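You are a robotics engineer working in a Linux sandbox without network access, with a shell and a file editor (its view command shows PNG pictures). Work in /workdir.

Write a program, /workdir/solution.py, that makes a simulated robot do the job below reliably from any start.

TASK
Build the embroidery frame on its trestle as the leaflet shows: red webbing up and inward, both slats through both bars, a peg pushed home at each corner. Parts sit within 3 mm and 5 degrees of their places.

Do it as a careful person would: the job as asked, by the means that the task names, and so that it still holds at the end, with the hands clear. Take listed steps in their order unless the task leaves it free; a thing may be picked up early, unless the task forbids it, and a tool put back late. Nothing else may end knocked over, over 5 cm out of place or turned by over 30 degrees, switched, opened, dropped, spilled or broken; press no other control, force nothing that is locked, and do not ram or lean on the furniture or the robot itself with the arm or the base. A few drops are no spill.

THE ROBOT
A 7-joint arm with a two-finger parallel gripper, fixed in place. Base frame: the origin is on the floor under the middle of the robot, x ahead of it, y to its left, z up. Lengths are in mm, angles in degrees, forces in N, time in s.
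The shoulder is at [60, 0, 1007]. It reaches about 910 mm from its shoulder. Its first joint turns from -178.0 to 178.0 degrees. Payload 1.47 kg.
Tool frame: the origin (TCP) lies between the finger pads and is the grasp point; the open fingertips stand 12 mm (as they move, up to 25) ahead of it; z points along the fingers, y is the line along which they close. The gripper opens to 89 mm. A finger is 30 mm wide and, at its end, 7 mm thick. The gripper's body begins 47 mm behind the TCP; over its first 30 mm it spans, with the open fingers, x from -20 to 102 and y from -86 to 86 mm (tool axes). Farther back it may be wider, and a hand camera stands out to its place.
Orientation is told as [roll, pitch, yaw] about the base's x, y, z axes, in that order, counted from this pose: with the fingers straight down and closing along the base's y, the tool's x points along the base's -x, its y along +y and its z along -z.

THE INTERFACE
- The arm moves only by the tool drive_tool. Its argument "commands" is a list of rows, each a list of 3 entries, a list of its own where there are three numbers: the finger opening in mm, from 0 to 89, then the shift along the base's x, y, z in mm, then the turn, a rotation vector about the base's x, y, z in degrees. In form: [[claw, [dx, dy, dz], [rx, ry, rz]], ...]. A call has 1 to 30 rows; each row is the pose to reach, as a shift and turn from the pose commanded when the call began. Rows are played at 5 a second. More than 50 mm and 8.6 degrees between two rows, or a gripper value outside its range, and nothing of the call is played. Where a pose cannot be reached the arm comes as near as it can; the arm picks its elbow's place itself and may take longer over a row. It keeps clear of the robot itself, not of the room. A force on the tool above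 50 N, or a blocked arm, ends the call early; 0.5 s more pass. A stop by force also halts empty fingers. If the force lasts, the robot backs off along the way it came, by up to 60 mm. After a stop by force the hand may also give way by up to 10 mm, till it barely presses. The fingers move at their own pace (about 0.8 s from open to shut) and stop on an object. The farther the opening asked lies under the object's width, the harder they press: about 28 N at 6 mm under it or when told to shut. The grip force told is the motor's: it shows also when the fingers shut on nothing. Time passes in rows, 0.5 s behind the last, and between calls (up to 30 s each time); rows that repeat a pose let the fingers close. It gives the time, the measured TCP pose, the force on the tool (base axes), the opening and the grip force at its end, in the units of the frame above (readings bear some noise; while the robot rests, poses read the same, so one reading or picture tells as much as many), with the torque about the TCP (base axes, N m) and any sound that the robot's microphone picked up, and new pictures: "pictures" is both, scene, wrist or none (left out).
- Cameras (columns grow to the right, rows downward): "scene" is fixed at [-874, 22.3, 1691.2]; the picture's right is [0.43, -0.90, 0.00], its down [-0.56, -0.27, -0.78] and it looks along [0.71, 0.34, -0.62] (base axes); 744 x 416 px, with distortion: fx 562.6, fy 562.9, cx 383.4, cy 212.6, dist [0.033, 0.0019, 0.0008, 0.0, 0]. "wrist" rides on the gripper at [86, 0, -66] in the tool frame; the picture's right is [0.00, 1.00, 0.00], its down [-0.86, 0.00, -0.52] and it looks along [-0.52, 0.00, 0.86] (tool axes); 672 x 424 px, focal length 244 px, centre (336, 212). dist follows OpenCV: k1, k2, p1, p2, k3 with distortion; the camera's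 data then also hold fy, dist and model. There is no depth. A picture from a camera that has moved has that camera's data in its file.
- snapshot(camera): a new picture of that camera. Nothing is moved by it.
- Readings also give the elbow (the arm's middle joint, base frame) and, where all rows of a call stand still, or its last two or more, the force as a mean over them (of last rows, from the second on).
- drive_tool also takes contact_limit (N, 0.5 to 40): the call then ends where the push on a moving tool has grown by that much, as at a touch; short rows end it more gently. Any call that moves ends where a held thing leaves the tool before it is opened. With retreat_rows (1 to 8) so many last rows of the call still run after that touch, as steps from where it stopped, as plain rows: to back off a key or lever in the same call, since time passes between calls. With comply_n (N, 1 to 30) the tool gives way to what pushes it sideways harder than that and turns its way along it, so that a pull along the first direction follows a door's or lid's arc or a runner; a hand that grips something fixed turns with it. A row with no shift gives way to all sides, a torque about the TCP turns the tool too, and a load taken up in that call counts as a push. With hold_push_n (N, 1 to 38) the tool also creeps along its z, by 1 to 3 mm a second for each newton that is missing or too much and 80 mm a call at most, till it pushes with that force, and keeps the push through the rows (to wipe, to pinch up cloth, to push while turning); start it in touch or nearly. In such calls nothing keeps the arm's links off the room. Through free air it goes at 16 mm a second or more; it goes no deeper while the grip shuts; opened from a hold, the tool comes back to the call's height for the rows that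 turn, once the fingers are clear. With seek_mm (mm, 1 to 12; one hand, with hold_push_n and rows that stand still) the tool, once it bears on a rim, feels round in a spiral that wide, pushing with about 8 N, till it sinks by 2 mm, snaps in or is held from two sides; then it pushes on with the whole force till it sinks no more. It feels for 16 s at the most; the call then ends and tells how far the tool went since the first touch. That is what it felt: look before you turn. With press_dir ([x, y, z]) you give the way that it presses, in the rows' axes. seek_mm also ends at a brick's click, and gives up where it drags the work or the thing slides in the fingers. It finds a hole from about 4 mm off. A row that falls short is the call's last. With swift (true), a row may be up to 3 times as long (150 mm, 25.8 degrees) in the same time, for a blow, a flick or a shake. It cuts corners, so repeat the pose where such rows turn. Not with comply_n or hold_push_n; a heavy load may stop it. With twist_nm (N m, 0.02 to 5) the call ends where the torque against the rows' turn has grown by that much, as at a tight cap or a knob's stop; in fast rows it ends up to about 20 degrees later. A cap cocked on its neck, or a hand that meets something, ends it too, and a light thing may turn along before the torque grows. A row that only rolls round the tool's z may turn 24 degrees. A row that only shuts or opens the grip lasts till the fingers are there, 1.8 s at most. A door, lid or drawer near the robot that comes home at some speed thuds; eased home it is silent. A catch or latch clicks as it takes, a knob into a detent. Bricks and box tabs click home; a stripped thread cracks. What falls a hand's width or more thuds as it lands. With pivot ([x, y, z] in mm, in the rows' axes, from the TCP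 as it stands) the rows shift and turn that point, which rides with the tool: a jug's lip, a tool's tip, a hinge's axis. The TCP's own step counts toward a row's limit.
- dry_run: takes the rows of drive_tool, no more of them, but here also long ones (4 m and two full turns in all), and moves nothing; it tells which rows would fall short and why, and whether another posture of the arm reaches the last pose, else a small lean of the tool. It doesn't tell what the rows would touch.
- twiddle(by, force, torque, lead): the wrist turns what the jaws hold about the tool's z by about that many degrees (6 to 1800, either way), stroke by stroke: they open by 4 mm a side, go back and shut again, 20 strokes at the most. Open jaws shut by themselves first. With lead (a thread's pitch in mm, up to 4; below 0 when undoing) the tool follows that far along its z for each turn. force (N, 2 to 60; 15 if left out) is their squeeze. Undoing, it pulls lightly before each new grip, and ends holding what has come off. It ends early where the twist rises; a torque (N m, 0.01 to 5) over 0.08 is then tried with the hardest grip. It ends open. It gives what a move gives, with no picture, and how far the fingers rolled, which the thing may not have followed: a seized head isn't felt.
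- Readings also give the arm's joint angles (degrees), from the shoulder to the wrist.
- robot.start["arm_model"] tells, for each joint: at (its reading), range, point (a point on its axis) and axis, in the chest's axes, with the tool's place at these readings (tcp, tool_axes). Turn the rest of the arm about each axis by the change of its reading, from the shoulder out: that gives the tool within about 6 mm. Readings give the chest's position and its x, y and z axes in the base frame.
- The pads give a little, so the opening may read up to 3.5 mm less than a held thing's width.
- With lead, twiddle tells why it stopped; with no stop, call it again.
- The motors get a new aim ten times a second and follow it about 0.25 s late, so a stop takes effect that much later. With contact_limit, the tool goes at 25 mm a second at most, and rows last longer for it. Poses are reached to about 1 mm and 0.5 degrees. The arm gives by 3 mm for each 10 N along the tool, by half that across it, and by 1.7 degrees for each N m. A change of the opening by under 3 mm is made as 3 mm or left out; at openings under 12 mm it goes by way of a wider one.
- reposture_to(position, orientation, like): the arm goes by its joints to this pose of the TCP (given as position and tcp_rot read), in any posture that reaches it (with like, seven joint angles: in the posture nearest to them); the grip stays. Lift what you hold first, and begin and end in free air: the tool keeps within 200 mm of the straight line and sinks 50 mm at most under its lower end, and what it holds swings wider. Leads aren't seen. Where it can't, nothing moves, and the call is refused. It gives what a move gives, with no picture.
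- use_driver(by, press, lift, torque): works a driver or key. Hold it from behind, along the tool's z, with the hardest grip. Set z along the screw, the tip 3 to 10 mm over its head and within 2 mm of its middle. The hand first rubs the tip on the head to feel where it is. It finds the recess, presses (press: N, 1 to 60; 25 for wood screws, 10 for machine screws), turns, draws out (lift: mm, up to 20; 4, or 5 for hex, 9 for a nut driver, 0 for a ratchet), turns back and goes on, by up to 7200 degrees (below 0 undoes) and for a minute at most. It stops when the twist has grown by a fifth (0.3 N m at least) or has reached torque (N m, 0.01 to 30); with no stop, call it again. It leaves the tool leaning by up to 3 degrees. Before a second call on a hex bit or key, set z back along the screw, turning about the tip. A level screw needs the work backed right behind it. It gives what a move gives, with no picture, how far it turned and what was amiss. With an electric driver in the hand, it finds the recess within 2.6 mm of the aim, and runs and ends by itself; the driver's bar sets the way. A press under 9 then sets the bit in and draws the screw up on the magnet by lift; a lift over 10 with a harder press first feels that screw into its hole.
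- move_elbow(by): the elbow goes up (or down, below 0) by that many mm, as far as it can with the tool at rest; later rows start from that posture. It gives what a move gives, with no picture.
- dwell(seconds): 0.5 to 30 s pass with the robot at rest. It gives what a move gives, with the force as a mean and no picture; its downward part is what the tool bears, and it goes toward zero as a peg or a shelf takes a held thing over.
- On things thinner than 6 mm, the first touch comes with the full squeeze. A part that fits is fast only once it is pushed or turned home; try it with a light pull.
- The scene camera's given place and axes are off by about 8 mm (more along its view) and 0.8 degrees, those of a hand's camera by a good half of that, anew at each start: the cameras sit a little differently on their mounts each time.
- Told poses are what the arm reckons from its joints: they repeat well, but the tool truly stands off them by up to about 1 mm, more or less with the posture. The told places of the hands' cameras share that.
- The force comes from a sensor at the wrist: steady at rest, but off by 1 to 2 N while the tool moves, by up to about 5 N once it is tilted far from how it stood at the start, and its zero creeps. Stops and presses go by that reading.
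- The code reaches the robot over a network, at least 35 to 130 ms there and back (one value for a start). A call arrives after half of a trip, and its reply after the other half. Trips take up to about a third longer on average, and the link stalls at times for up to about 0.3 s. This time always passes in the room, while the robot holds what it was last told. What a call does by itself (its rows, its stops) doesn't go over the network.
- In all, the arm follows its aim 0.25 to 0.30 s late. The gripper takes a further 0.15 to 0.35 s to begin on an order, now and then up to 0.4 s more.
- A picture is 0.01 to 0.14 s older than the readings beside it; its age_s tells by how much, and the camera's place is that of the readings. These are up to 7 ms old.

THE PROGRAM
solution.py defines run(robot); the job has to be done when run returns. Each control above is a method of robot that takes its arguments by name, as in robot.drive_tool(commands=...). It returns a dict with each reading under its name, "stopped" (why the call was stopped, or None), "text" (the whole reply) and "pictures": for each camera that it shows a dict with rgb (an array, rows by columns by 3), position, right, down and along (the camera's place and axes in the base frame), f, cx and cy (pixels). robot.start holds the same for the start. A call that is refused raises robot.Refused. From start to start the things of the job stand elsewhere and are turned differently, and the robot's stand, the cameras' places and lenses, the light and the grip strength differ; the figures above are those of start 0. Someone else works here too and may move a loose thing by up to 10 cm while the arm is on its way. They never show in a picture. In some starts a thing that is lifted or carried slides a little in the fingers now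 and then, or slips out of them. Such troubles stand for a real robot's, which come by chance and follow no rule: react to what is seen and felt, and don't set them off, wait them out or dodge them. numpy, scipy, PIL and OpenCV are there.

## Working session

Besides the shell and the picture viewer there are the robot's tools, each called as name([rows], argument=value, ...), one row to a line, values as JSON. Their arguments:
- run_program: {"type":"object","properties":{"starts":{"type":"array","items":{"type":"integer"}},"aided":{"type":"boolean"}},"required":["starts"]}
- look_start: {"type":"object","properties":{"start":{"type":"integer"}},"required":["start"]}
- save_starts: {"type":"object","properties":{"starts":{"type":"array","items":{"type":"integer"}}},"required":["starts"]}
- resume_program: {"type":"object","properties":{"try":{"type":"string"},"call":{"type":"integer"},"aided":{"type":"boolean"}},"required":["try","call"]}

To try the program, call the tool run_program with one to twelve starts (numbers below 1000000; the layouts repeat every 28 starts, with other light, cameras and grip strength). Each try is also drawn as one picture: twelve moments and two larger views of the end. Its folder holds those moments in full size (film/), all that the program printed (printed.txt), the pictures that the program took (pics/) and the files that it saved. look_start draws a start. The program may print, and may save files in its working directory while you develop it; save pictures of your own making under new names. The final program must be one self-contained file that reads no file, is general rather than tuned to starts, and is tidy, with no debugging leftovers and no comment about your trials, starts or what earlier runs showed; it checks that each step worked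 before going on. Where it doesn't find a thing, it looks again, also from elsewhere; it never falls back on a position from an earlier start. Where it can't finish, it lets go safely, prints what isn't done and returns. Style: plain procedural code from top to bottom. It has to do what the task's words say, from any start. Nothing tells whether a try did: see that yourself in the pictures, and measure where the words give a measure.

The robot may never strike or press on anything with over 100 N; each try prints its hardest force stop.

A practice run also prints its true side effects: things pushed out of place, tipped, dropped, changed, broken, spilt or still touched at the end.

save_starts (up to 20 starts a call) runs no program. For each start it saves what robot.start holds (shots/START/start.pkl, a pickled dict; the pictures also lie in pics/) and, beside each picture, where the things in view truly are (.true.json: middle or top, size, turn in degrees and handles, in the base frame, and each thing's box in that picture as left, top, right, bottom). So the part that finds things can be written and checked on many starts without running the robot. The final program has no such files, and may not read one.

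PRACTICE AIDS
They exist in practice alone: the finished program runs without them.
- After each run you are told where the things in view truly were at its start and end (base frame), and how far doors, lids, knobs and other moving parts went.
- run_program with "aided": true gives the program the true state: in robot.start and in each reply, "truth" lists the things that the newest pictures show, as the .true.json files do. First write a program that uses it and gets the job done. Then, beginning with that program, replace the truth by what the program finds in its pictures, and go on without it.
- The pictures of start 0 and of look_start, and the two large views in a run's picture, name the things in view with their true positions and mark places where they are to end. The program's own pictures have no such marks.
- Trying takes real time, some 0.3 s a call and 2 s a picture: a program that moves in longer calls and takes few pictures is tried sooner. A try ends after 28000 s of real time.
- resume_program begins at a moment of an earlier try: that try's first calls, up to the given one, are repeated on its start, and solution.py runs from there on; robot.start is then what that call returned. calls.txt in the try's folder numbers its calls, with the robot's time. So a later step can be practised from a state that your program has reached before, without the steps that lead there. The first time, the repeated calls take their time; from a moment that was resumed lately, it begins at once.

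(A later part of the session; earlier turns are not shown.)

```bash
cd /workdir && cat src/c_arm.py src/d_find.py
```

```text
# ---------------------------------------------------------------- the arm

class Mishap(Exception):
    """Something went otherwise than planned, so the step has to begin anew."""


# The robot's own column and mast, which the hand and its load keep off.
MAST = np.array([-105.0, 150.0])
BODY = [(box((-25, 145), (-85, 85), (0, 1100)), None, None),
        (box(MAST[0] + [-35, 35], MAST[1] + [-35, 35], (0, 2000)), None, None)]


def note(reply):
    """Keeps the readings of a reply."""
    T = shift(*reply["position"])
    T[:3, :3] = Rotation.from_euler("xyz", reply["tcp_rot"], degrees=True).as_matrix()
    S.update(tool=T @ DOWN, gap=reply["finger_gap"], joints=np.array(reply["joint angles"], float),
             force=np.array(reply["ft_force"], float))
    if S["held"] and (S["gap"] < S["held"]["width"] - 3 or "left the tool" in str(reply["stopped"])):
        kind, S["held"] = S["held"]["kind"], None
        raise Mishap("the %s has slipped out of the fingers" % kind)
    return reply


def chain(angles):
    """The tool's pose and each joint's point and axis, for rows of joint angles."""
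    arm = S["arm"]
    T = np.tile(np.eye(4), (len(angles), 1, 1))
    points, axes = [], []
    for i, (point, axis) in enumerate(zip(arm["point"], arm["axis"])):
        points.append(T[:, :3, :3] @ point + T[:, :3, 3])
        axes.append(T[:, :3, :3] @ axis)
        step = np.tile(np.eye(4), (len(angles), 1, 1))
        step[:, :3, :3] = Rotation.from_rotvec(np.outer(angles[:, i] - arm["at"][i], axis), degrees=True).as_matrix()
        step[:, :3, 3] = point - step[:, :3, :3] @ point
        T = T @ step
    return T @ arm["tool"], np.stack(points, 1), np.stack(axes, 1)


def postures(T):
    """The postures in which the tool has pose T, as (strain, joint angles), easiest first."""
    arm = S["arm"]
    wrist = apply(T, [0, 0, -247]) - arm["point"][0]
    if np.linalg.norm(wrist) > 722:
        return []
    q = np.array([[heading(wrist) - 0.6 * swivel, 30, swivel, 90, roll, 60, spin]
                  for swivel in (-35, 0, 30, 60) for roll in (-110, 0, 110) for spin in (-120, 0, 120)])
    freedom = np.array([1, 1, 0.3, 1, 1, 1, 1])[:, None]
    low, high = arm["range"].T
    for _ in range(30):
        pose, points, axes = chain(q)
        askew = Rotation.from_matrix(T[:3, :3] @ pose[:, :3, :3].swapaxes(1, 2)).as_rotvec()
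        error = np.c_[T[:3, 3] - pose[:, :3, 3], 200 * askew]
        J = np.concatenate([np.cross(axes, pose[:, None, :3, 3] - points), 200 * axes], 2)
        K = J * freedom
        step = (freedom * K @ np.linalg.solve(K.swapaxes(1, 2) @ K + 60 * np.eye(6), error[..., None]))[..., 0]
        q = q + np.degrees(step) / np.maximum(1, abs(step).max(1, keepdims=True) / 0.5)
        q = np.clip((q + 180) % 360 - 180, np.where(low < -170, -180, low), np.where(low < -170, 180, high))
    links = points[:, [1, 3, 4], :2]
    along = np.linspace(links[:, :-1], links[:, 1:], 8)
    mast = np.linalg.norm(along - MAST, axis=3).min((0, 2))
    room = np.minimum(q - low, high - q).min(1)
    agility = np.linalg.svd(J, compute_uv=False)[:, -1]
    strain = ((np.maximum(0, 25 - room) / 10) ** 2 + (np.maximum(0, 125 - mast) / 20) ** 2
              + (np.maximum(0, 70 - agility) / 20) ** 2 + (q[:, 2] / 60) ** 2 + (q[:, 4] / 150) ** 2)
    usable = ((np.linalg.norm(error, axis=1) < 1) & (room > 4) & (q[:, 3] > 31) & (mast > 70) & (agility > 15)
              & (points[:, 4, 2] > S["frame"][2, 3] + 135))
    found = []
    for i in np.argsort(strain):
        if usable[i] and all(abs(q[i] - other).max() > 8 for _, other in found):
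            found.append((strain[i], q[i]))
    return found


def obstacles(but=None):
    """Boxes round everything known in the room, but for the part with this pose."""
    loose = [(T, SHAPES[kind]) for kind, poses in S["loose"].items() for T in poses]
    return blocks([(T, shape) for T, shape in S["fixed"] + list(S["built"].values()) + loose
                   if but is None or apart(T, but)[0] > 1])


def above_table(room):
    """These boxes without the table, for when the fingertips may touch it."""
    return room[room[:, 2, 3] > S["frame"][2, 3]]


def hand(gap):
    """Boxes round the hand in the tool frame."""
    return blocks([(np.eye(4), HAND + fingers(gap))])


def path_clearance(angles):
    """How far the forearm, the hand and its load stay from the room in each posture."""
    room, own = obstacles(), hand(S["gap"])
    if S["held"]:
        own = np.vstack([own, blocks([(S["held"]["pose"], S["held"]["shape"])])])
    gaps = []
    for T, points, _ in zip(*chain(angles)):
        links = [shift(*point) @ np.diag([50, 50, 50, 1]) for point in np.linspace(points[3], points[4], 4)[2:]]
        gaps.append(min(clearance(T @ own, room), clearance(np.array(links), room[len(BODY):])))
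    return np.array(gaps)


def reposture(T, like):
    turned = Rotation.from_matrix((T @ inv(DOWN))[:3, :3]).as_euler("xyz", degrees=True)
    reply = note(S["robot"].reposture_to(position=T[:3, 3].tolist(), orientation=turned.tolist(), like=like.tolist()))
    if reply["stopped"]:
        raise Mishap("the arm was stopped on its way: %s" % reply["stopped"])


def lifted(q, height):
    """Postures near the rows of q that have the tool at this height at least."""
    for _ in range(6):
        pose, points, axes = chain(q)
        slope = np.cross(axes, pose[:, None, :3, 3] - points)[..., 2]
        q = q + np.degrees(slope * (np.maximum(0, height - pose[:, 2, 3]) / (slope ** 2).sum(1))[:, None])
    return np.clip(q, *(S["arm"]["range"] + [5, -5]).T)


def travel(T):
    """Takes the tool to pose T by its joints, on a way that is clear of the room."""
    goals = sorted(postures(T), key=lambda goal: goal[0] + abs(goal[1] - S["joints"]).max() / 150)
    level = (S["tool"][2, 3] + T[2, 3]) / 2
    for legs, raised in ((1, 0), (2, 30), (2, 100), (3, 60), (4, 120), (4, 220)):
        for _, goal in goals[:5]:
            stops = np.linspace(S["joints"], goal, legs + 1)
            stops[1:-1] = lifted(stops, level + raised)[1:-1]
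            gaps = path_clearance(np.linspace(stops[:-1], stops[1:], 4 + 16 // legs, axis=1).reshape(-1, 7))
            if gaps[-1] < 5 or gaps.min() < min(35, gaps[0] - 4, gaps[-1] - 4):
                continue
            try:
                for stop in stops[1:-1]:
                    reposture(chain(stop[None])[0][0], stop)
                return reposture(T, goal)
            except S["robot"].Refused:
                continue
    raise Mishap("the arm finds no clear way")


def move(T, limit=None, step=30.0):
    """Moves the tool straight to T; with a limit, till it meets that force. Tells whether it arrived."""
    way, swing = T[:3, 3] - S["tool"][:3, 3], rotvec(T @ inv(S["tool"]))
    count = int(min(30, 1 + max(np.linalg.norm(way) / step, np.linalg.norm(swing) / 7)))
    rows = [[S["claw"], (way * t).tolist(), (swing * t).tolist()] for t in np.arange(1, count + 1) / count]
    reply = note(S["robot"].drive_tool(commands=rows, **({"contact_limit": limit} if limit else {})))
    if reply["stopped"] and not limit:
        raise Mishap("the arm was stopped: %s" % reply["stopped"])
    return not reply["stopped"] and apart(T, S["tool"])[0] < 3


def rise(height):
    move(shift(z=height) @ S["tool"])


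def withdraw(gap):
    """Opens the fingers, draws them back and lifts the hand over everything on the table."""
    set_claw(min(89, gap))
    if S["tool"][2, 2] > -0.9:
        move(shift(z=8) @ S["tool"] @ shift(z=-30))
    rise(max(0, S["frame"][2, 3] + 150 - S["tool"][2, 3]))


def set_claw(gap):
    """Opens or shuts the fingers; whatever they held is let go."""
    S.update(claw=float(gap), held=None)
    note(S["robot"].drive_tool(commands=[[S["claw"], [0, 0, 0], [0, 0, 0]]]))


def look():
    """A picture from the hand's camera, taken once the arm has come to rest."""
    reply = note(S["robot"].drive_tool(commands=[[S["claw"], [0, 0, 0], [0, 0, 0]]], pictures="wrist"))
    return make_view(reply["pictures"]["wrist"], S["tool"], S["gap"])


def easiest(plans):
    """The best plan that the arm can carry out.

    Each plan is (fault, tool poses, details); the poses' strain adds to its fault.
    """
    best, choice, strains = np.inf, None, {}
    for fault, poses, details in sorted(plans, key=lambda plan: plan[0]):
        for T in poses:
            if fault < best:
                key = T.round(1).tobytes()
                if key not in strains:
                    strains[key] = min([strain for strain, _ in postures(T)], default=np.inf)
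                fault += strains[key]
        if fault < best:
            best, choice = fault, details
    return best, choice


def learn_arm(start):
    model, chest = start["arm_model"], np.array(start["chest position"])
    tool = shift(*chest + model["tcp"])
    tool[:3, :3] = Rotation.from_matrix(np.array(model["tool_axes"]).T).as_matrix()
    S["arm"] = {"at": np.array(model["at"]), "range": np.array(model["range"]), "tool": tool,
                "point": chest + model["point"],
                "axis": np.array(model["axis"]) / np.linalg.norm(model["axis"], axis=1, keepdims=True)}


# ---------------------------------------------------------------- looking round

TRESTLE_PATTERN = [
    ("dark", 25, [((-132, 132), (128 * j, 158 * j), 1) for j in SIDES]
     + [((-132, 132), (165 * j, 185 * j), -0.5) for j in SIDES]),
    ("dark", 8, [((48 * i, 72 * i), (-128, 128), 1) for i in SIDES] + [((-40, 40), (-110, 110), -0.5)])]
# For each kind of part: its pattern, the angles to try, and the heights at which its middle may lie.
PATTERNS = {
    "bar": ([("pale", 28, [((-14, 14), (-150, 150), 1), ((-3, 14), (-80, 80), -1)]
              + [((-14, 14), (155 * j, 175 * j), -1) for j in SIDES]),
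             ("red", 29, [((-3, 23), (-80, 80), 1)])], np.arange(0, 360, 3), [14]),
    "slat": ([("pale", 15, [((-150, 150), (-12, 12), 1)]
               + [((-150, 150), (17 * j, 29 * j), -0.7) for j in SIDES])], np.arange(0, 180, 3), [15.5, 3.5]),
    "block": ([("dark", 25, [((-25, 25), (-90, 90), 1)]
                + [((42 * i, 55 * i), (-90, 90), -1) for i in SIDES])], np.arange(0, 180, 5), [15])}
ANY_PART_PATTERN = [("part", 20, [((-150, 150), (-11, 11), 1)]
                     + [((-150, 150), (24 * j, 36 * j), -0.3) for j in SIDES]
                     + [((165 * i, 190 * i), (-11, 11), -1) for i in SIDES])]
# Places of the camera over the trestle's frame from which all of the table is seen.
LOOKOUTS = [(30, -90, 480), (330, -60, 380), (-250, -60, 400), (440, 20, 300), (0, -170, 280), (0, 70, 330),
            (250, 80, 300)]


def tool_pose(point, yaw, tilt=0.0):
    """The tool at a point, with its camera toward the heading yaw and raised by tilt."""
    return shift(*point) @ turn(z=yaw - 180) @ turn(y=tilt) @ DOWN


def bearing(point):
    return heading(point[:3] - S["arm"]["point"][0])


def look_from(eye, yaw=None):
    """Takes a picture downward from this point, or from as near to it as the arm gets."""
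    yaw, outward = bearing(eye) if yaw is None else yaw, turn(z=bearing(eye))[:3, 0]
    room, own, plans = obstacles(), hand(S["gap"]), []
    for tilt, aside, back in itertools.product((31, 20, 8), (0, -30, 30, -60, 60), (0, 60, -60, 130)):
        T = tool_pose(eye - back * outward, yaw + aside, tilt) @ shift(*-S["lens"])
        if clearance(T @ own, room) > 20:
            plans.append(((31 - tilt) / 10 + abs(aside) / 40 + abs(back) / 12, [T], T))
    T = easiest(plans)[1]
    if T is None:
        raise Mishap("the camera can't get to its viewpoint")
    travel(T)
    return look()


def find_leaflet(view):
    """The leaflet, standing on its lower edge and leaning back."""
    paper = cv2.morphologyEx(colours(view)["paper"].astype(np.uint8), cv2.MORPH_OPEN, np.ones((3, 3)))
    paper = cv2.morphologyEx(paper, cv2.MORPH_CLOSE, np.ones((7, 7)))
    v, u = np.indices(paper.shape).reshape(2, -1)
    place = apply(inv(S["frame"]), on_plane(view, np.c_[u, v], S["frame"][2, 3])).reshape(*paper.shape, 3)
    paper[(place[..., 1] < 100) | (abs(place[..., 0]) > 550)] = 0
    patches = cv2.findContours(paper, cv2.RETR_EXTERNAL, cv2.CHAIN_APPROX_SIMPLE)[0]
    for patch in sorted(patches, key=cv2.contourArea)[-1:]:
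        u, v = cv2.approxPolyDP(cv2.convexHull(patch), 8, True)[:, 0].T
        corners = place[v, u]
        for a, b in sorted(zip(corners, np.roll(corners, 1, 0)), key=lambda edge: edge[0][1] + edge[1][1]):
            if 360 < np.linalg.norm(a - b) < 460 and abs(a - b)[0] > abs(a - b)[1]:
                return S["frame"] @ shift(*(a + b) / 2) @ turn(z=(heading(a - b) + 90) % 180 - 90) @ turn(x=-26)
    return None


def find_trestle():
    """Finds the trestle and the leaflet, and learns how the camera sits on the hand."""
    shoulder = S["arm"]["point"][0]
    table = shoulder[2] - 267  # a first guess: level with the robot's foot
    S["frame"], S["mount"] = shift(z=table), np.eye(4)
    S["fixed"] = [(np.eye(4), BODY), (S["frame"], TABLE)]
    scene = make_view(S["robot"].start["pictures"]["scene"])
    v, u = np.nonzero(colours(scene)["red"] | colours(scene)["pale"])
    points = on_plane(scene, np.c_[u, v], table + 20)
    points = points[np.linalg.norm(points - shoulder, axis=1) < 900]
    toward = bearing(np.median(points, axis=0) if len(points) else S["tool"][:3, 3])
    for aside in (0, 35, -35, -75, 70):
        ahead = shift(shoulder[0], shoulder[1], table) @ turn(z=np.clip(toward + aside, -60, 110) - 90)
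        views = [look_from(apply(ahead, [0, 450, 480]))]
        score, T = search(views[0], ahead @ shift(y=530), (400, 300), TRESTLE_PATTERN,
                          np.arange(-90, 90, 3), cell=5)[0]
        T, share = fit(views, TRESTLE, T, [10, 10, 20, 0.1, 0.1, 3], reach=10)
        if score > 0.6 and share > 0.5:
            break
    else:
        raise Mishap("the trestle is nowhere to be seen")
    S["frame"] = T = T @ turn(z=180 if apply(inv(T), shoulder)[1] > 0 else 0)
    yaw = heading(T[:3, 0])
    views.append(look_from(apply(T, LOOKOUTS[0]), yaw + 90))
    leaflet = find_leaflet(views[-1])
    # A leaflet that isn't made out is given all the room behind the trestle.
    leaflets = [T @ shift(x, 160) @ turn(x=-26) for x in (-100, 60)] if leaflet is None else [leaflet]
    S["fixed"] = [(np.eye(4), BODY), (T, TABLE), (T, TRESTLE)] + [(pose, LEAFLET) for pose in leaflets]
    set_claw(0)
    for point, side in (((-10, -10, 170), 180), ((10, -10, 150), 0), ((0, 0, 110), 90)):
        travel(S["frame"] @ tool_pose(point, side))
        views.append(look())
        T, share = fit(views, TRESTLE, T, [10, 10, 15, 0.02, 0.02, 3], reach=16, calibrate=True)
        S["frame"] = T
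    # A light touch between the rails tells the table's height.
    move(T @ tool_pose((0, 0, finger_tip(0) + 12), 90))
    views.append(look())
    if move(shift(z=-30) @ S["tool"], limit=3, step=1.5):
        raise Mishap("the table isn't where it seems to be")
    T = shift(z=S["tool"][2, 3] - finger_tip(0) - T[2, 3]) @ T
    rise(110)
    T, share = fit(views, TRESTLE, T, [3, 3, 0.02, 0.02, 0.02, 1], reach=10, calibrate=True)
    if share < 0.6:
        raise Mishap("the trestle's place isn't certain")
    S["frame"] = T
    S["fixed"][1:3] = [(T, TABLE), (T, TRESTLE)]
    S["found"] = True


def find_parts(view, kind):
    """The loose bars, slats or blocks that a picture shows lying flat, the right way up."""
    layers, angles, heights = PATTERNS[kind]
    taken = S["fixed"][3:] + list(S["built"].values()) + (S["fixed"][2:3] if kind == "block" else [])
    found = []
    for score, T in search(view, S["frame"] @ shift(x=60), (560, 280), layers, angles, 3, 4.0, taken):
        if score < 0.55:
            break
        guesses = [T @ shift(z=z) for z in heights]
        T, share = best_fit([view], SHAPES[kind], guesses, [8, 8, 1, 0.3, 0.3, 3], 0.95, reach=6)
        if share > (0.45 if kind == "block" else 0.7):
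            found.append(T)
    return found


def webbing_seen(views, T):
    """How well the pictures bear out the webbing of a bar with pose T."""
    spots = box((-2, 4, 10, 16, 21), np.linspace(-72, 72, 10), [14.5])
    return sum(confirmed(view, "red", T, spots)[~behind(spots, (inv(T) @ camera(view))[:3, 3], BAR[0][0])].sum()
               for view in views)


def find_fallen(view, kind):
    """A bar or slat that lies askew, rolled over or on other things; it is looked at from two sides."""
    table = S["frame"][2, 3]
    known = S["fixed"][3:] + list(S["built"].values()) + [
        (T, SHAPES[other]) for other in ("bar", "slat") for T in S["loose"][other]]
    for score, T in search(view, S["frame"] @ shift(x=60), (560, 280), ANY_PART_PATTERN,
                           np.arange(0, 180, 3), 2, 4.0, known):
        if score < 0.4:
            break
        views = [look_from(apply(T, [0, 110 * side, 310])) for side in SIDES]
        middles = [on_plane(view, project(view, T, [[along, 0, 20]]), table + z)[0]
                   for along in (0, -22, 22) for z in (15, 40, 65)]
        guesses = [shift(*middle) @ turn(z=heading(T[:3, 0])) for middle in middles]
        if kind == "slat":
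            guesses = [P @ turn(x=roll) for roll in (0, -40, 40) for P in guesses]
            T, share = best_fit(views, SLAT, guesses, [15, 10, 15, 10, 8, 3], reach=16, covers=known)
        else:
            guesses, leeway = [P @ turn(z=90) for P in guesses], [10, 15, 15, 8, 12, 3]
            T, _ = best_fit(views, BAR[:1], guesses, leeway, reach=16, covers=known)
            T = max((T @ turn(y=roll) @ turn(z=end) for roll in (0, 90, 180, 270) for end in (0, 180)),
                    key=lambda P: webbing_seen(views, P))
            T, share = fit(views, BAR, T, leeway, covers=known)
            share *= webbing_seen(views, T) > 3
        if share > 0.55:
            return [T]
    return []


def peg_leeway(T):
    """How far a resting peg may be off, in its own frame."""
    return [3, 3, 1, 2, 2, 0.01] if upright(T) else [3, 0.4, 3, 1.5, 10, 0.01]


def lying_pegs(head, pitches=(0,)):
    """Poses of a peg that lies with its head here, pointing all ways."""
    return [shift(*head) @ turn(z=yaw) @ turn(x=90 + pitch) for pitch in pitches for yaw in range(0, 360, 8)]


def likeliest_peg(views, poses):
    """Of these poses, the one in which the pictures best bear out a peg."""
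    spots = np.vstack([np.outer(np.linspace(-38, 4, 15), UP), box((-4, 4), (-4, 4), (-4, 3))])
    spots = np.array([apply(T, spots) for T in poses])
    return poses[sum(confirmed(view, "teal", np.eye(4), spots).sum(1) for view in views).argmax()]


def find_pegs(view):
    """The loose pegs that a picture shows, lying or standing in a hole, the clearest first."""
    placed = [thing for name, thing in S["built"].items() if name in PEG_NAMES.values()]
    teal = colours(view)["teal"] & (hidden(view, S["fixed"][3:] + placed) == 0)
    teal, found = cv2.morphologyEx(teal.astype(np.uint8), cv2.MORPH_CLOSE, np.ones((3, 3))), []
    holes = [apply(T, [0, y, 32]) for T in S["loose"]["block"] for y in (-67.5, -22.5, 22.5, 67.5)]
    for _ in range(12):
        depth = cv2.GaussianBlur(cv2.distanceTransform(teal, cv2.DIST_L2, 5), (0, 0), 1)
        pixel = np.array(np.unravel_index(depth.argmax(), depth.shape)[::-1])
        head = on_plane(view, pixel[None], S["frame"][2, 3] + 7.5)[0]
        scale = view["f"] / apply(inv(camera(view)), head)[2]
        if depth.max() < max(0.9, 2.5 * scale):
            break
        standing = [hole for hole in holes if np.linalg.norm(project(view, np.eye(4), hole) - pixel) < 9 * scale]
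        T = shift(*standing[0]) if standing else likeliest_peg([view], lying_pegs(head))
        x, y, _ = apply(inv(S["frame"]), head)
        if depth.max() < 14 * scale and abs(x) < 650 and -215 < y < 400:
            found.append(fit([view], showing("peg", T), T, peg_leeway(T), reach=4))
        teal[hidden(view, [(T, PEG)]) > 0] = 0
        cv2.circle(teal, pixel.tolist(), int(1.5 * depth.max()) + 2, 0, -1)
    return [T for T, share in sorted(found, key=lambda result: -result[1]) if share > 0.3]


def missing():
    """The parts that are not in their places yet, in the leaflet's order."""
    return [name for names in (BAR_NAMES, SLAT_NAMES, PEG_NAMES) for name in names.values() if name not in S["built"]]


def add_loose(kind, poses):
    """Notes these parts, unless they are known already."""
    for T in poses:
        long = {"bar": 1, "slat": 0, "peg": 2}[kind]
        if all(np.linalg.norm(np.delete((inv(old) @ T)[:3, 3], long)) > 12 or apart(old, T)[0] > 40
               for old in S["loose"][kind]):
            S["loose"][kind].append(T)


def survey(kind):
    """Looks over the table, from one place after another, till the loose parts of this kind are found."""
    loose = S["loose"]
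    loose.update(bar=[], slat=[], peg=[])
    wanted = {other: sum(name.endswith(other) for name in missing()) for other in ("bar", "slat")}
    set_claw(89)
    for eye in LOOKOUTS[kind == "peg":] + LOOKOUTS[:kind == "peg"]:
        view = look_from(apply(S["frame"], eye), heading(S["frame"][:3, 1]))
        loose["block"] = find_parts(view, "block")[:1] or loose["block"]
        add_loose("peg", find_pegs(view))
        for other in wanted:
            if len(loose[other]) < wanted[other]:
                add_loose(other, find_parts(view, other))
        if len(loose[kind]) < wanted.get(kind, 0):
            add_loose(kind, find_fallen(view, kind))
        if len(loose[kind]) >= wanted.get(kind, 1):
            break
    if not loose[kind]:
        raise Mishap("no loose %s is to be seen" % kind)
    return loose[kind]
```

```bash
cd /workdir && cat src/e_hold.py src/f_bars.py src/g_slats.py
```

```text
# ---------------------------------------------------------------- holding things

HOVER = 85.0  # how high over a grasp the hand comes and goes


def crowding(T, gap, room, wanted):
    """A fault for the hand that comes down to pose T; it grows as the hand has less room than wanted."""
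    own = T @ hand(gap)
    free = clearance(np.vstack([own, shift(z=30) @ own[len(HAND):]]), room)
    return 8 * max(0.0, 1 - free / wanted) ** 2 + (20 if free < 0 else 0)


def tried_before(T):
    """A fault for a grasp that has failed already."""
    return 3.0 * sum(distance < 10 and angle < 8 for distance, angle in (apart(T, old) for old in S["failed"]))


def urgency(P):
    """A bonus for a part that has fallen onto the trestle or onto other things."""
    x, y, z = (inv(S["frame"]) @ P)[:3, 3]
    return 8 * (abs(x) < 150 and abs(y) < 170) + max(0, z - 18)


def pick(kind, P, grasp, gap, width, leeway):
    """Takes the part at pose P, with the tool at the pose grasp in the part's frame."""
    expected, covers = P, list(S["built"].values()) if kind == "slat" else []
    set_claw(gap)
    S["failed"].append(P @ grasp)
    travel(shift(z=HOVER) @ P @ grasp)
    for height in (33, 0):
        P, share = fit([look()], showing(kind, P), P, leeway, reach=10 if height else 6, covers=covers)
        if share < 0.5:
            raise Mishap("the %s is no longer where it was" % kind)
        T = shift(z=height) @ P @ grasp
        move(T, limit=4, step=5 if height else 3)
        if apart(S["tool"], T)[0] > (5 if kind == "slat" else 3.5):
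            raise Mishap("the fingers met something above the %s" % kind)
    set_claw(0)
    if not -3.5 < S["gap"] - width < 1.5:
        raise Mishap("the %s isn't between the fingers" % kind)
    S["failed"].pop()
    pose = inv(S["tool"]) @ P
    pose[1, 3] = inv(grasp)[1, 3]
    S["held"] = {"kind": kind, "shape": SHAPES[kind], "pose": pose, "width": S["gap"], "from": P}
    S["loose"][kind] = [T for T in S["loose"][kind] if apart(T, expected)[0] > 1]


def held_pose():
    return S["tool"] @ S["held"]["pose"]


def measure_held(view, leeway, covers=()):
    """Sees how the held part sits in the fingers now; it may have slid or swung."""
    held, pad = S["held"], shift(z=finger_tip(S["gap"]) - 5)
    swing = 12 if held["kind"] == "peg" else 4
    guesses = [view["tool"] @ shift(x, 0, z) @ pad @ turn(y=angle) @ inv(pad) @ held["pose"]
               for x in (0, -7, 7) for angle in (0, -swing, swing) for z in (0, 4)]
    T, share = best_fit([view], held["shape"], guesses, leeway, 0.75, reach=10, covers=covers)
    if share < 0.35:
        raise Mishap("the %s has shifted in the fingers" % held["kind"])
    held["pose"] = inv(view["tool"]) @ T
    return T


def carrying(T):
    """The tool's pose when the held part has pose T."""
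    return T @ inv(S["held"]["pose"])


def bring(T, point=(0, 0, 0)):
    """Brings the held part to pose T, with this point of it placed most exactly."""
    move(carrying(T))
    miss = apply(T, point) - apply(held_pose(), point)
    if np.linalg.norm(miss) > 0.6:
        move(shift(*miss) @ S["tool"])


def frame_seen(view, covers=()):
    """The trestle's pose as this picture shows it."""
    T, share = fit([view], TRESTLE, S["frame"], [0.7, 0.7, 0.3, 0.02, 0.02, 0.15], reach=4,
                   covers=list(S["built"].values()) + list(covers))
    return T if share > 0.5 else S["frame"]


def set_down(P):
    """Lays the held part down with pose P and takes the hand away."""
    travel(carrying(shift(z=70) @ P))
    move(carrying(shift(z=15) @ P), limit=4, step=5)
    move(carrying(shift(z=-1) @ P), limit=3, step=1.5)
    withdraw(S["gap"] + 7)


def lay_aside(ways, regrip=None):
    """Lays the held part down on a free place to the right of the trestle, and gives its pose there.

    Each way is (fault, a pose that tells how the part is turned, its height over
    the table). regrip gives, for a pose of the part, the grasp that is to follow.
    """
    shape, room, plans = S["held"]["shape"], above_table(obstacles()), []
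    corners = np.vstack([corners for corners, _, _ in shape])
    for (fault, lying, height), x, y, yaw in itertools.product(
            ways, range(160, 340, 30), range(-100, 101, 50), range(0, 360, 30)):
        P = shift(x, y) @ turn(z=yaw) @ turn(*rotvec(lying))
        spread = apply(P, corners)
        P = S["frame"] @ shift(z=height - spread[:, 2].min()) @ P
        free = clearance(blocks([(P, shape)]), room) if abs(spread[:, 1]).max() < 168 else 0
        if free > 12:
            poses = [carrying(P)] + ([regrip(P)] if regrip else [])
            plans.append((fault + max(0, 35 - free) / 5 + abs(y) / 100 + apart(P, held_pose())[1] / 90
                          + sum(crowding(T, S["gap"] + 10, room, 10) for T in poses), poses, P))
    P = easiest(plans)[1]
    if P is None:
        raise Mishap("there is no room to lay the %s down" % S["held"]["kind"])
    set_down(P)
    return P


# ---------------------------------------------------------------- the bars

def bar_place(side):
    """A bar's pose in its pockets, in the trestle's frame; its webbing points inward."""
    return shift(BAR_X * side, 0, LEVEL) @ turn(z=90 + 90 * side)


def bar_roll(P):
    """By how many degrees the face that lies on top is turned from the webbing's face."""
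    return max((0, 90, 180, -90), key=lambda roll: (P @ turn(y=roll))[2, 2])


def plan_bar(bars):
    """Which bar goes to which side, and how it is gripped: from above, near its middle.

    A bar that isn't the right way up, or can't get to its pockets, has no side.
    """
    plans = []
    free = [side for side in SIDES if BAR_NAMES[side] not in S["built"]]
    for P in bars:
        room, roll = obstacles(but=P), bar_roll(P)
        middle, width = {0: (4.5, 37), 90: (-0.5, 29), 180: (0, 28), -90: (0.5, 29)}[roll]
        for along, yaw, tilt, spare in itertools.product((0, -25, 25, -50, 50), (90, -90), (0, -15, 15), (17, 8)):
            grasp = (turn(y=roll) @ tool_pose((middle, along, BAR_HALF), yaw, tilt)
                     @ shift(z=11 + abs(tilt) / 5 - finger_tip(width)))
            fault = (crowding(P @ grasp, width + spare, room, 3) + tried_before(P @ grasp) - urgency(P)
                     + abs(along) / 25 + abs(tilt) / 15 + (17 - spare) / 12)
            hover = shift(z=HOVER) @ P @ grasp
            plans.append((fault + 12, [hover], (P, grasp, width + spare, width, None)))
            for side in free if roll == 0 else []:
                goal = S["frame"] @ bar_place(side)
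                blocked = 50 * (clearance(blocks([(shift(z=12) @ goal, BAR)]), room) < 0)
                plans.append((fault + blocked + apart(P, goal)[1] / 180 + crowding(goal @ grasp, 54, room, 4),
                              [hover, goal @ grasp], (P, grasp, width + spare, width, side)))
    plan = easiest(plans)[1]
    if plan is None:
        raise Mishap("no bar is within reach")
    return plan


def turn_bar_up(roll):
    """Lays the held bar down tipped past its edge, so that it drops onto the next face, toward upright."""
    tipped = [(0, turn(y=np.sign(roll) * 53 - roll), 4)] if roll else []
    lay_aside(tipped + [(15, turn(y=-roll), 0)])


def seat_bar(side):
    """Lowers the held bar into its two pockets."""
    travel(carrying(shift(z=75) @ S["frame"] @ bar_place(side)))
    measure_held(look(), [0.5, 3, 2, 2, 1.5, 0.4])
    bring(shift(z=22) @ S["frame"] @ bar_place(side))
    for x, y in ((0, 0), (0, 0), (1.2, 0), (-1.2, 0), (0, 1.2), (0, -1.2)):
        view = look()
        T = measure_held(view, [0.5, 3, 2, 2, 1.5, 0.4])
        goal = frame_seen(view, [(T, BAR)]) @ bar_place(side)
        bring(goal @ shift(x, y, 14))
        move(shift(z=-16) @ S["tool"], limit=7, step=2)
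        if (inv(goal) @ held_pose())[2, 3] < 3.5:
            return
        rise(12)
    raise Mishap("the bar doesn't sink into its pockets")


def out_of_place(view, name, place, shape):
    """How far any corner of a part is from its place, as the picture shows it."""
    others = [thing for other, thing in S["built"].items() if other != name and shape is SLAT]
    goal = frame_seen(view, [(S["frame"] @ place, shape)]) @ place
    T, share = fit([view], shape, goal, [1.5, 1.5, 1, 0.4, 0.4, 0.3], reach=4, covers=others)
    return abs(apply(inv(goal) @ T, shape[0][0]) - shape[0][0]).max() if share > 0.55 else np.inf


def lay_bar():
    P, grasp, gap, width, side = plan_bar(survey("bar"))
    pick("bar", P, grasp, gap, width, [5, 5, 2, 1, 1, 2])
    rise(100)
    if side is None:
        return turn_bar_up(bar_roll(P))
    seat_bar(side)
    withdraw(54)
    view = look_from(apply(S["frame"], [40 * side, -20, 260]), heading(S["frame"][:3, 1]))
    if out_of_place(view, BAR_NAMES[side], bar_place(side), BAR) > 2.5:
        raise Mishap("the %s doesn't sit in its pockets" % BAR_NAMES[side])
    S["built"][BAR_NAMES[side]] = (S["frame"] @ bar_place(side), BAR)


# ---------------------------------------------------------------- the slats

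SLAT_TIP = (150, 0, 0)


def slat_place(row, way):
    """A slat's pose in the finished frame; its x runs the way it is pushed, to the right if way is 1."""
    return shift(0, SLAT_Y * row, LEVEL) @ turn(z=90 - 90 * way)


def slat_grasp(along, tilt=0, depth=7.5):
    """The tool on a slat's edges, with the camera looking toward the leading tip."""
    T = tool_pose((along, 0, 0), 180, tilt) @ shift(x=15 * np.sign(tilt) * min(1, abs(tilt) / 25))
    return T @ shift(z=(-depth - apply(T, fingers(24)[0][0])[:, 2].min()) / T[2, 2])


def plan_slat(slats, row):
    """Which slat is taken, by which end it leads, how it is gripped, and from which side it goes in.

    A slat that has to be laid down and gripped anew has no side.
    """
    plans = []
    for P, end in itertools.product(slats, (0, 180)):
        room, P = obstacles(but=P), P @ turn(z=end)
        starts = {way: S["frame"] @ slat_place(row, way) @ shift(x=-286) for way in SIDES}
        starts = {way: T for way, T in starts.items() if clearance(blocks([(T, SLAT)]), room) > 4}
        for along, tilt, depth in itertools.product((-10, 10, 30, -40, -70), (0, 10, 20, -10, -20), (7.5, 3.2)):
            grasp = slat_grasp(along, tilt, depth)
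            fault = (crowding(P @ grasp, 34, room, 2) + tried_before(P @ grasp) - urgency(P)
                     + abs(along + 10) / 15 + abs(tilt) / 7 + (7.5 - depth) / 2)
            hover = shift(z=HOVER) @ P @ grasp
            plans.append((fault + 18, [hover], (P, grasp, None)))
            for way, start in starts.items() if along > -50 else []:
                plans.append((fault + crowding(start @ grasp, 24, room, 8) + 1.5 * (way < 0),
                              [hover, start @ shift(-4, 0, 65) @ grasp], (P, grasp, way)))
    plan = easiest(plans)[1]
    if plan is None:
        raise Mishap("no slat is within reach")
    return plan


def slat_position(goal):
    """How far along its line the held slat is from its place."""
    return (inv(goal) @ held_pose())[0, 3]


def slide(goal, until, step=4.0):
    """Pushes the held slat along its line. Tells whether it went."""
    return move(shift(*goal[:3, 0] * (until - slat_position(goal))) @ S["tool"], limit=6, step=step)


def draw_out():
    """Pulls the held slat's end out of a mortise, if it has been left hanging in one."""
    T = held_pose()
    for end in SIDES:
        (x, y, z), middle = apply(inv(S["frame"]) @ T, [[150 * end, 0, 0], [0, 0, 0]])
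        if abs(x) < 128 and abs(middle[0]) > 180 and abs(abs(y) - SLAT_Y) < 10 and abs(z - LEVEL) < 10:
            move(shift(*T[:3, 0] * end * (abs(x) - 138)) @ S["tool"], limit=8, step=4)


def enter_mortise(row, way, mouth):
    """Puts the held slat's tip into the mortise whose mouth lies this far along its line."""
    before, bars = mouth - 157, [S["built"][name] for name in BAR_NAMES.values()]
    for y, z in ((0, 0), (0, 0), (0, 1.8), (0, -1.8), (2.5, 0), (-2.5, 0), (0, 3.5), (0, -3.5)):
        view = look()
        T = measure_held(view, [3, 0.5, 1.5, 1, 1.5, 0.4], covers=bars[::way][:mouth > 0])
        goal = frame_seen(view, [(T, SLAT)]) @ slat_place(row, way)
        bring(goal @ shift(before, y, z), SLAT_TIP)
        if slide(goal, before + 20, step=1.5):
            return goal
        slide(goal, before - 2)
    raise Mishap("the slat doesn't find its mortise")


def let_slat_go():
    T = held_pose()
    withdraw(34)
    return T


def begin_slat(row):
    """Takes a slat and pushes it through the first bar. Gives its pose, or None if it was only laid aside."""
    P, grasp, way = plan_slat(survey("slat"), row)
    pick("slat", P, grasp, 34, 24, [5, 5, 2, 1, 1, 2])
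    draw_out()
    rise(90)
    if way is None:
        lay_aside([(0, np.eye(4), 0)])
        return None
    goal = S["frame"] @ slat_place(row, way)
    travel(carrying(goal @ shift(-290, 0, 65)))
    measure_held(look(), [3, 0.5, 1.5, 1, 1.5, 0.4])
    bring(goal @ shift(x=-286))
    goal = enter_mortise(row, way, -BAR_X - BAR_HALF)
    S["held"]["from"], S["begun"] = None, row
    front = max(apply(inv(S["held"]["pose"]), corners)[:, 0].max() for corners, _, _ in fingers(24)[:4])
    if not slide(goal, -BAR_X - BAR_HALF - 4 - front):
        raise Mishap("the slat sticks in the first bar")
    return let_slat_go()


def find_threaded(row):
    """The pose of the slat that reaches through a bar in this row, or None if there is none."""
    bars, line = [S["built"][name] for name in BAR_NAMES.values()], S["frame"] @ slat_place(row, 1)
    set_claw(89)
    view = look_from(apply(line, [0, -20, 280]), heading(line[:3, 1]))
    pattern = [("part", 3.5, [((-150, 150), (-11, 11), 1)] + [((152 * i, 190 * i), (-11, 11), -1) for i in SIDES])]
    T = search(view, line, (230, 9), pattern, [-2, 0, 2], covers=bars)[0][1]
    T, share = best_fit([view], SLAT, [T @ shift(x) for x in (0, -10, 10, -20, 20)], [8, 2, 2, 0.5, 2, 1],
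                        reach=6, covers=bars)
    at, aside, height = (inv(line) @ T)[:3, 3]
    if share < 0.55 or abs(at) > 200 or abs(aside) > 8 or abs(height) > 12:
        return None
    return T @ turn(z=180 * (at > 0))


def push_on(row, way, T):
    """Takes the threaded slat between the bars and pushes it on, as far as the fingers have room."""
    goal, bars = S["frame"] @ slat_place(row, way), [S["built"][name] for name in BAR_NAMES.values()]
    at = (inv(goal) @ T)[0, 3]
    along = np.clip(at / 2, -67, 67) - at
    pick("slat", T, slat_grasp(along), 34, 24, [2, 1, 1, 0.3, 1, 0.7])
    S["held"]["from"], until = None, min(0, 69 - along)
    if at < -48:
        measure_held(look(), [2, 0.5, 1, 1, 1, 0.4], bars)
        if not move(carrying(goal @ shift(x=min(until, max(at, -63)))), limit=8, step=4):
            raise Mishap("the slat sticks in the first bar")
        if until < -42:
            return let_slat_go()
        enter_mortise(row, way, BAR_X - BAR_HALF)
    if not slide(goal, until):
        raise Mishap("the slat sticks in the bars")
    view = look()
    T = measure_held(view, [2, 0.5, 1, 1, 1, 0.4], bars)
    goal = frame_seen(view, [(T, SLAT)]) @ slat_place(row, way)
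    if abs(slat_position(goal) - until) > 0.6:
        slide(goal, until, step=1)
    return let_slat_go()


def thread_slat(row):
    T = find_threaded(row) if S["begun"] == row else None
    if T is None:
        S["begun"] = None
        T = begin_slat(row)
    if T is None:
        return
    way = 1 if T[:3, 0] @ S["frame"][:3, 0] > 0 else -1
    for _ in range(4):
        T = push_on(row, way, T)
        view = look()
        T, share = fit([view], SLAT, T, [4, 1, 1, 0.5, 1, 0.7], reach=10, covers=list(S["built"].values()))
        off = (inv(frame_seen(view, [(T, SLAT)]) @ slat_place(row, way)) @ T)[:3, 3]
        if share > 0.6 and abs(off[0]) < 1.2 and abs(off).max() < 2.5:
            S["built"][SLAT_NAMES[row]], S["begun"] = (S["frame"] @ slat_place(row, 1), SLAT), None
            return
    raise Mishap("the %s isn't in its place" % SLAT_NAMES[row])
```

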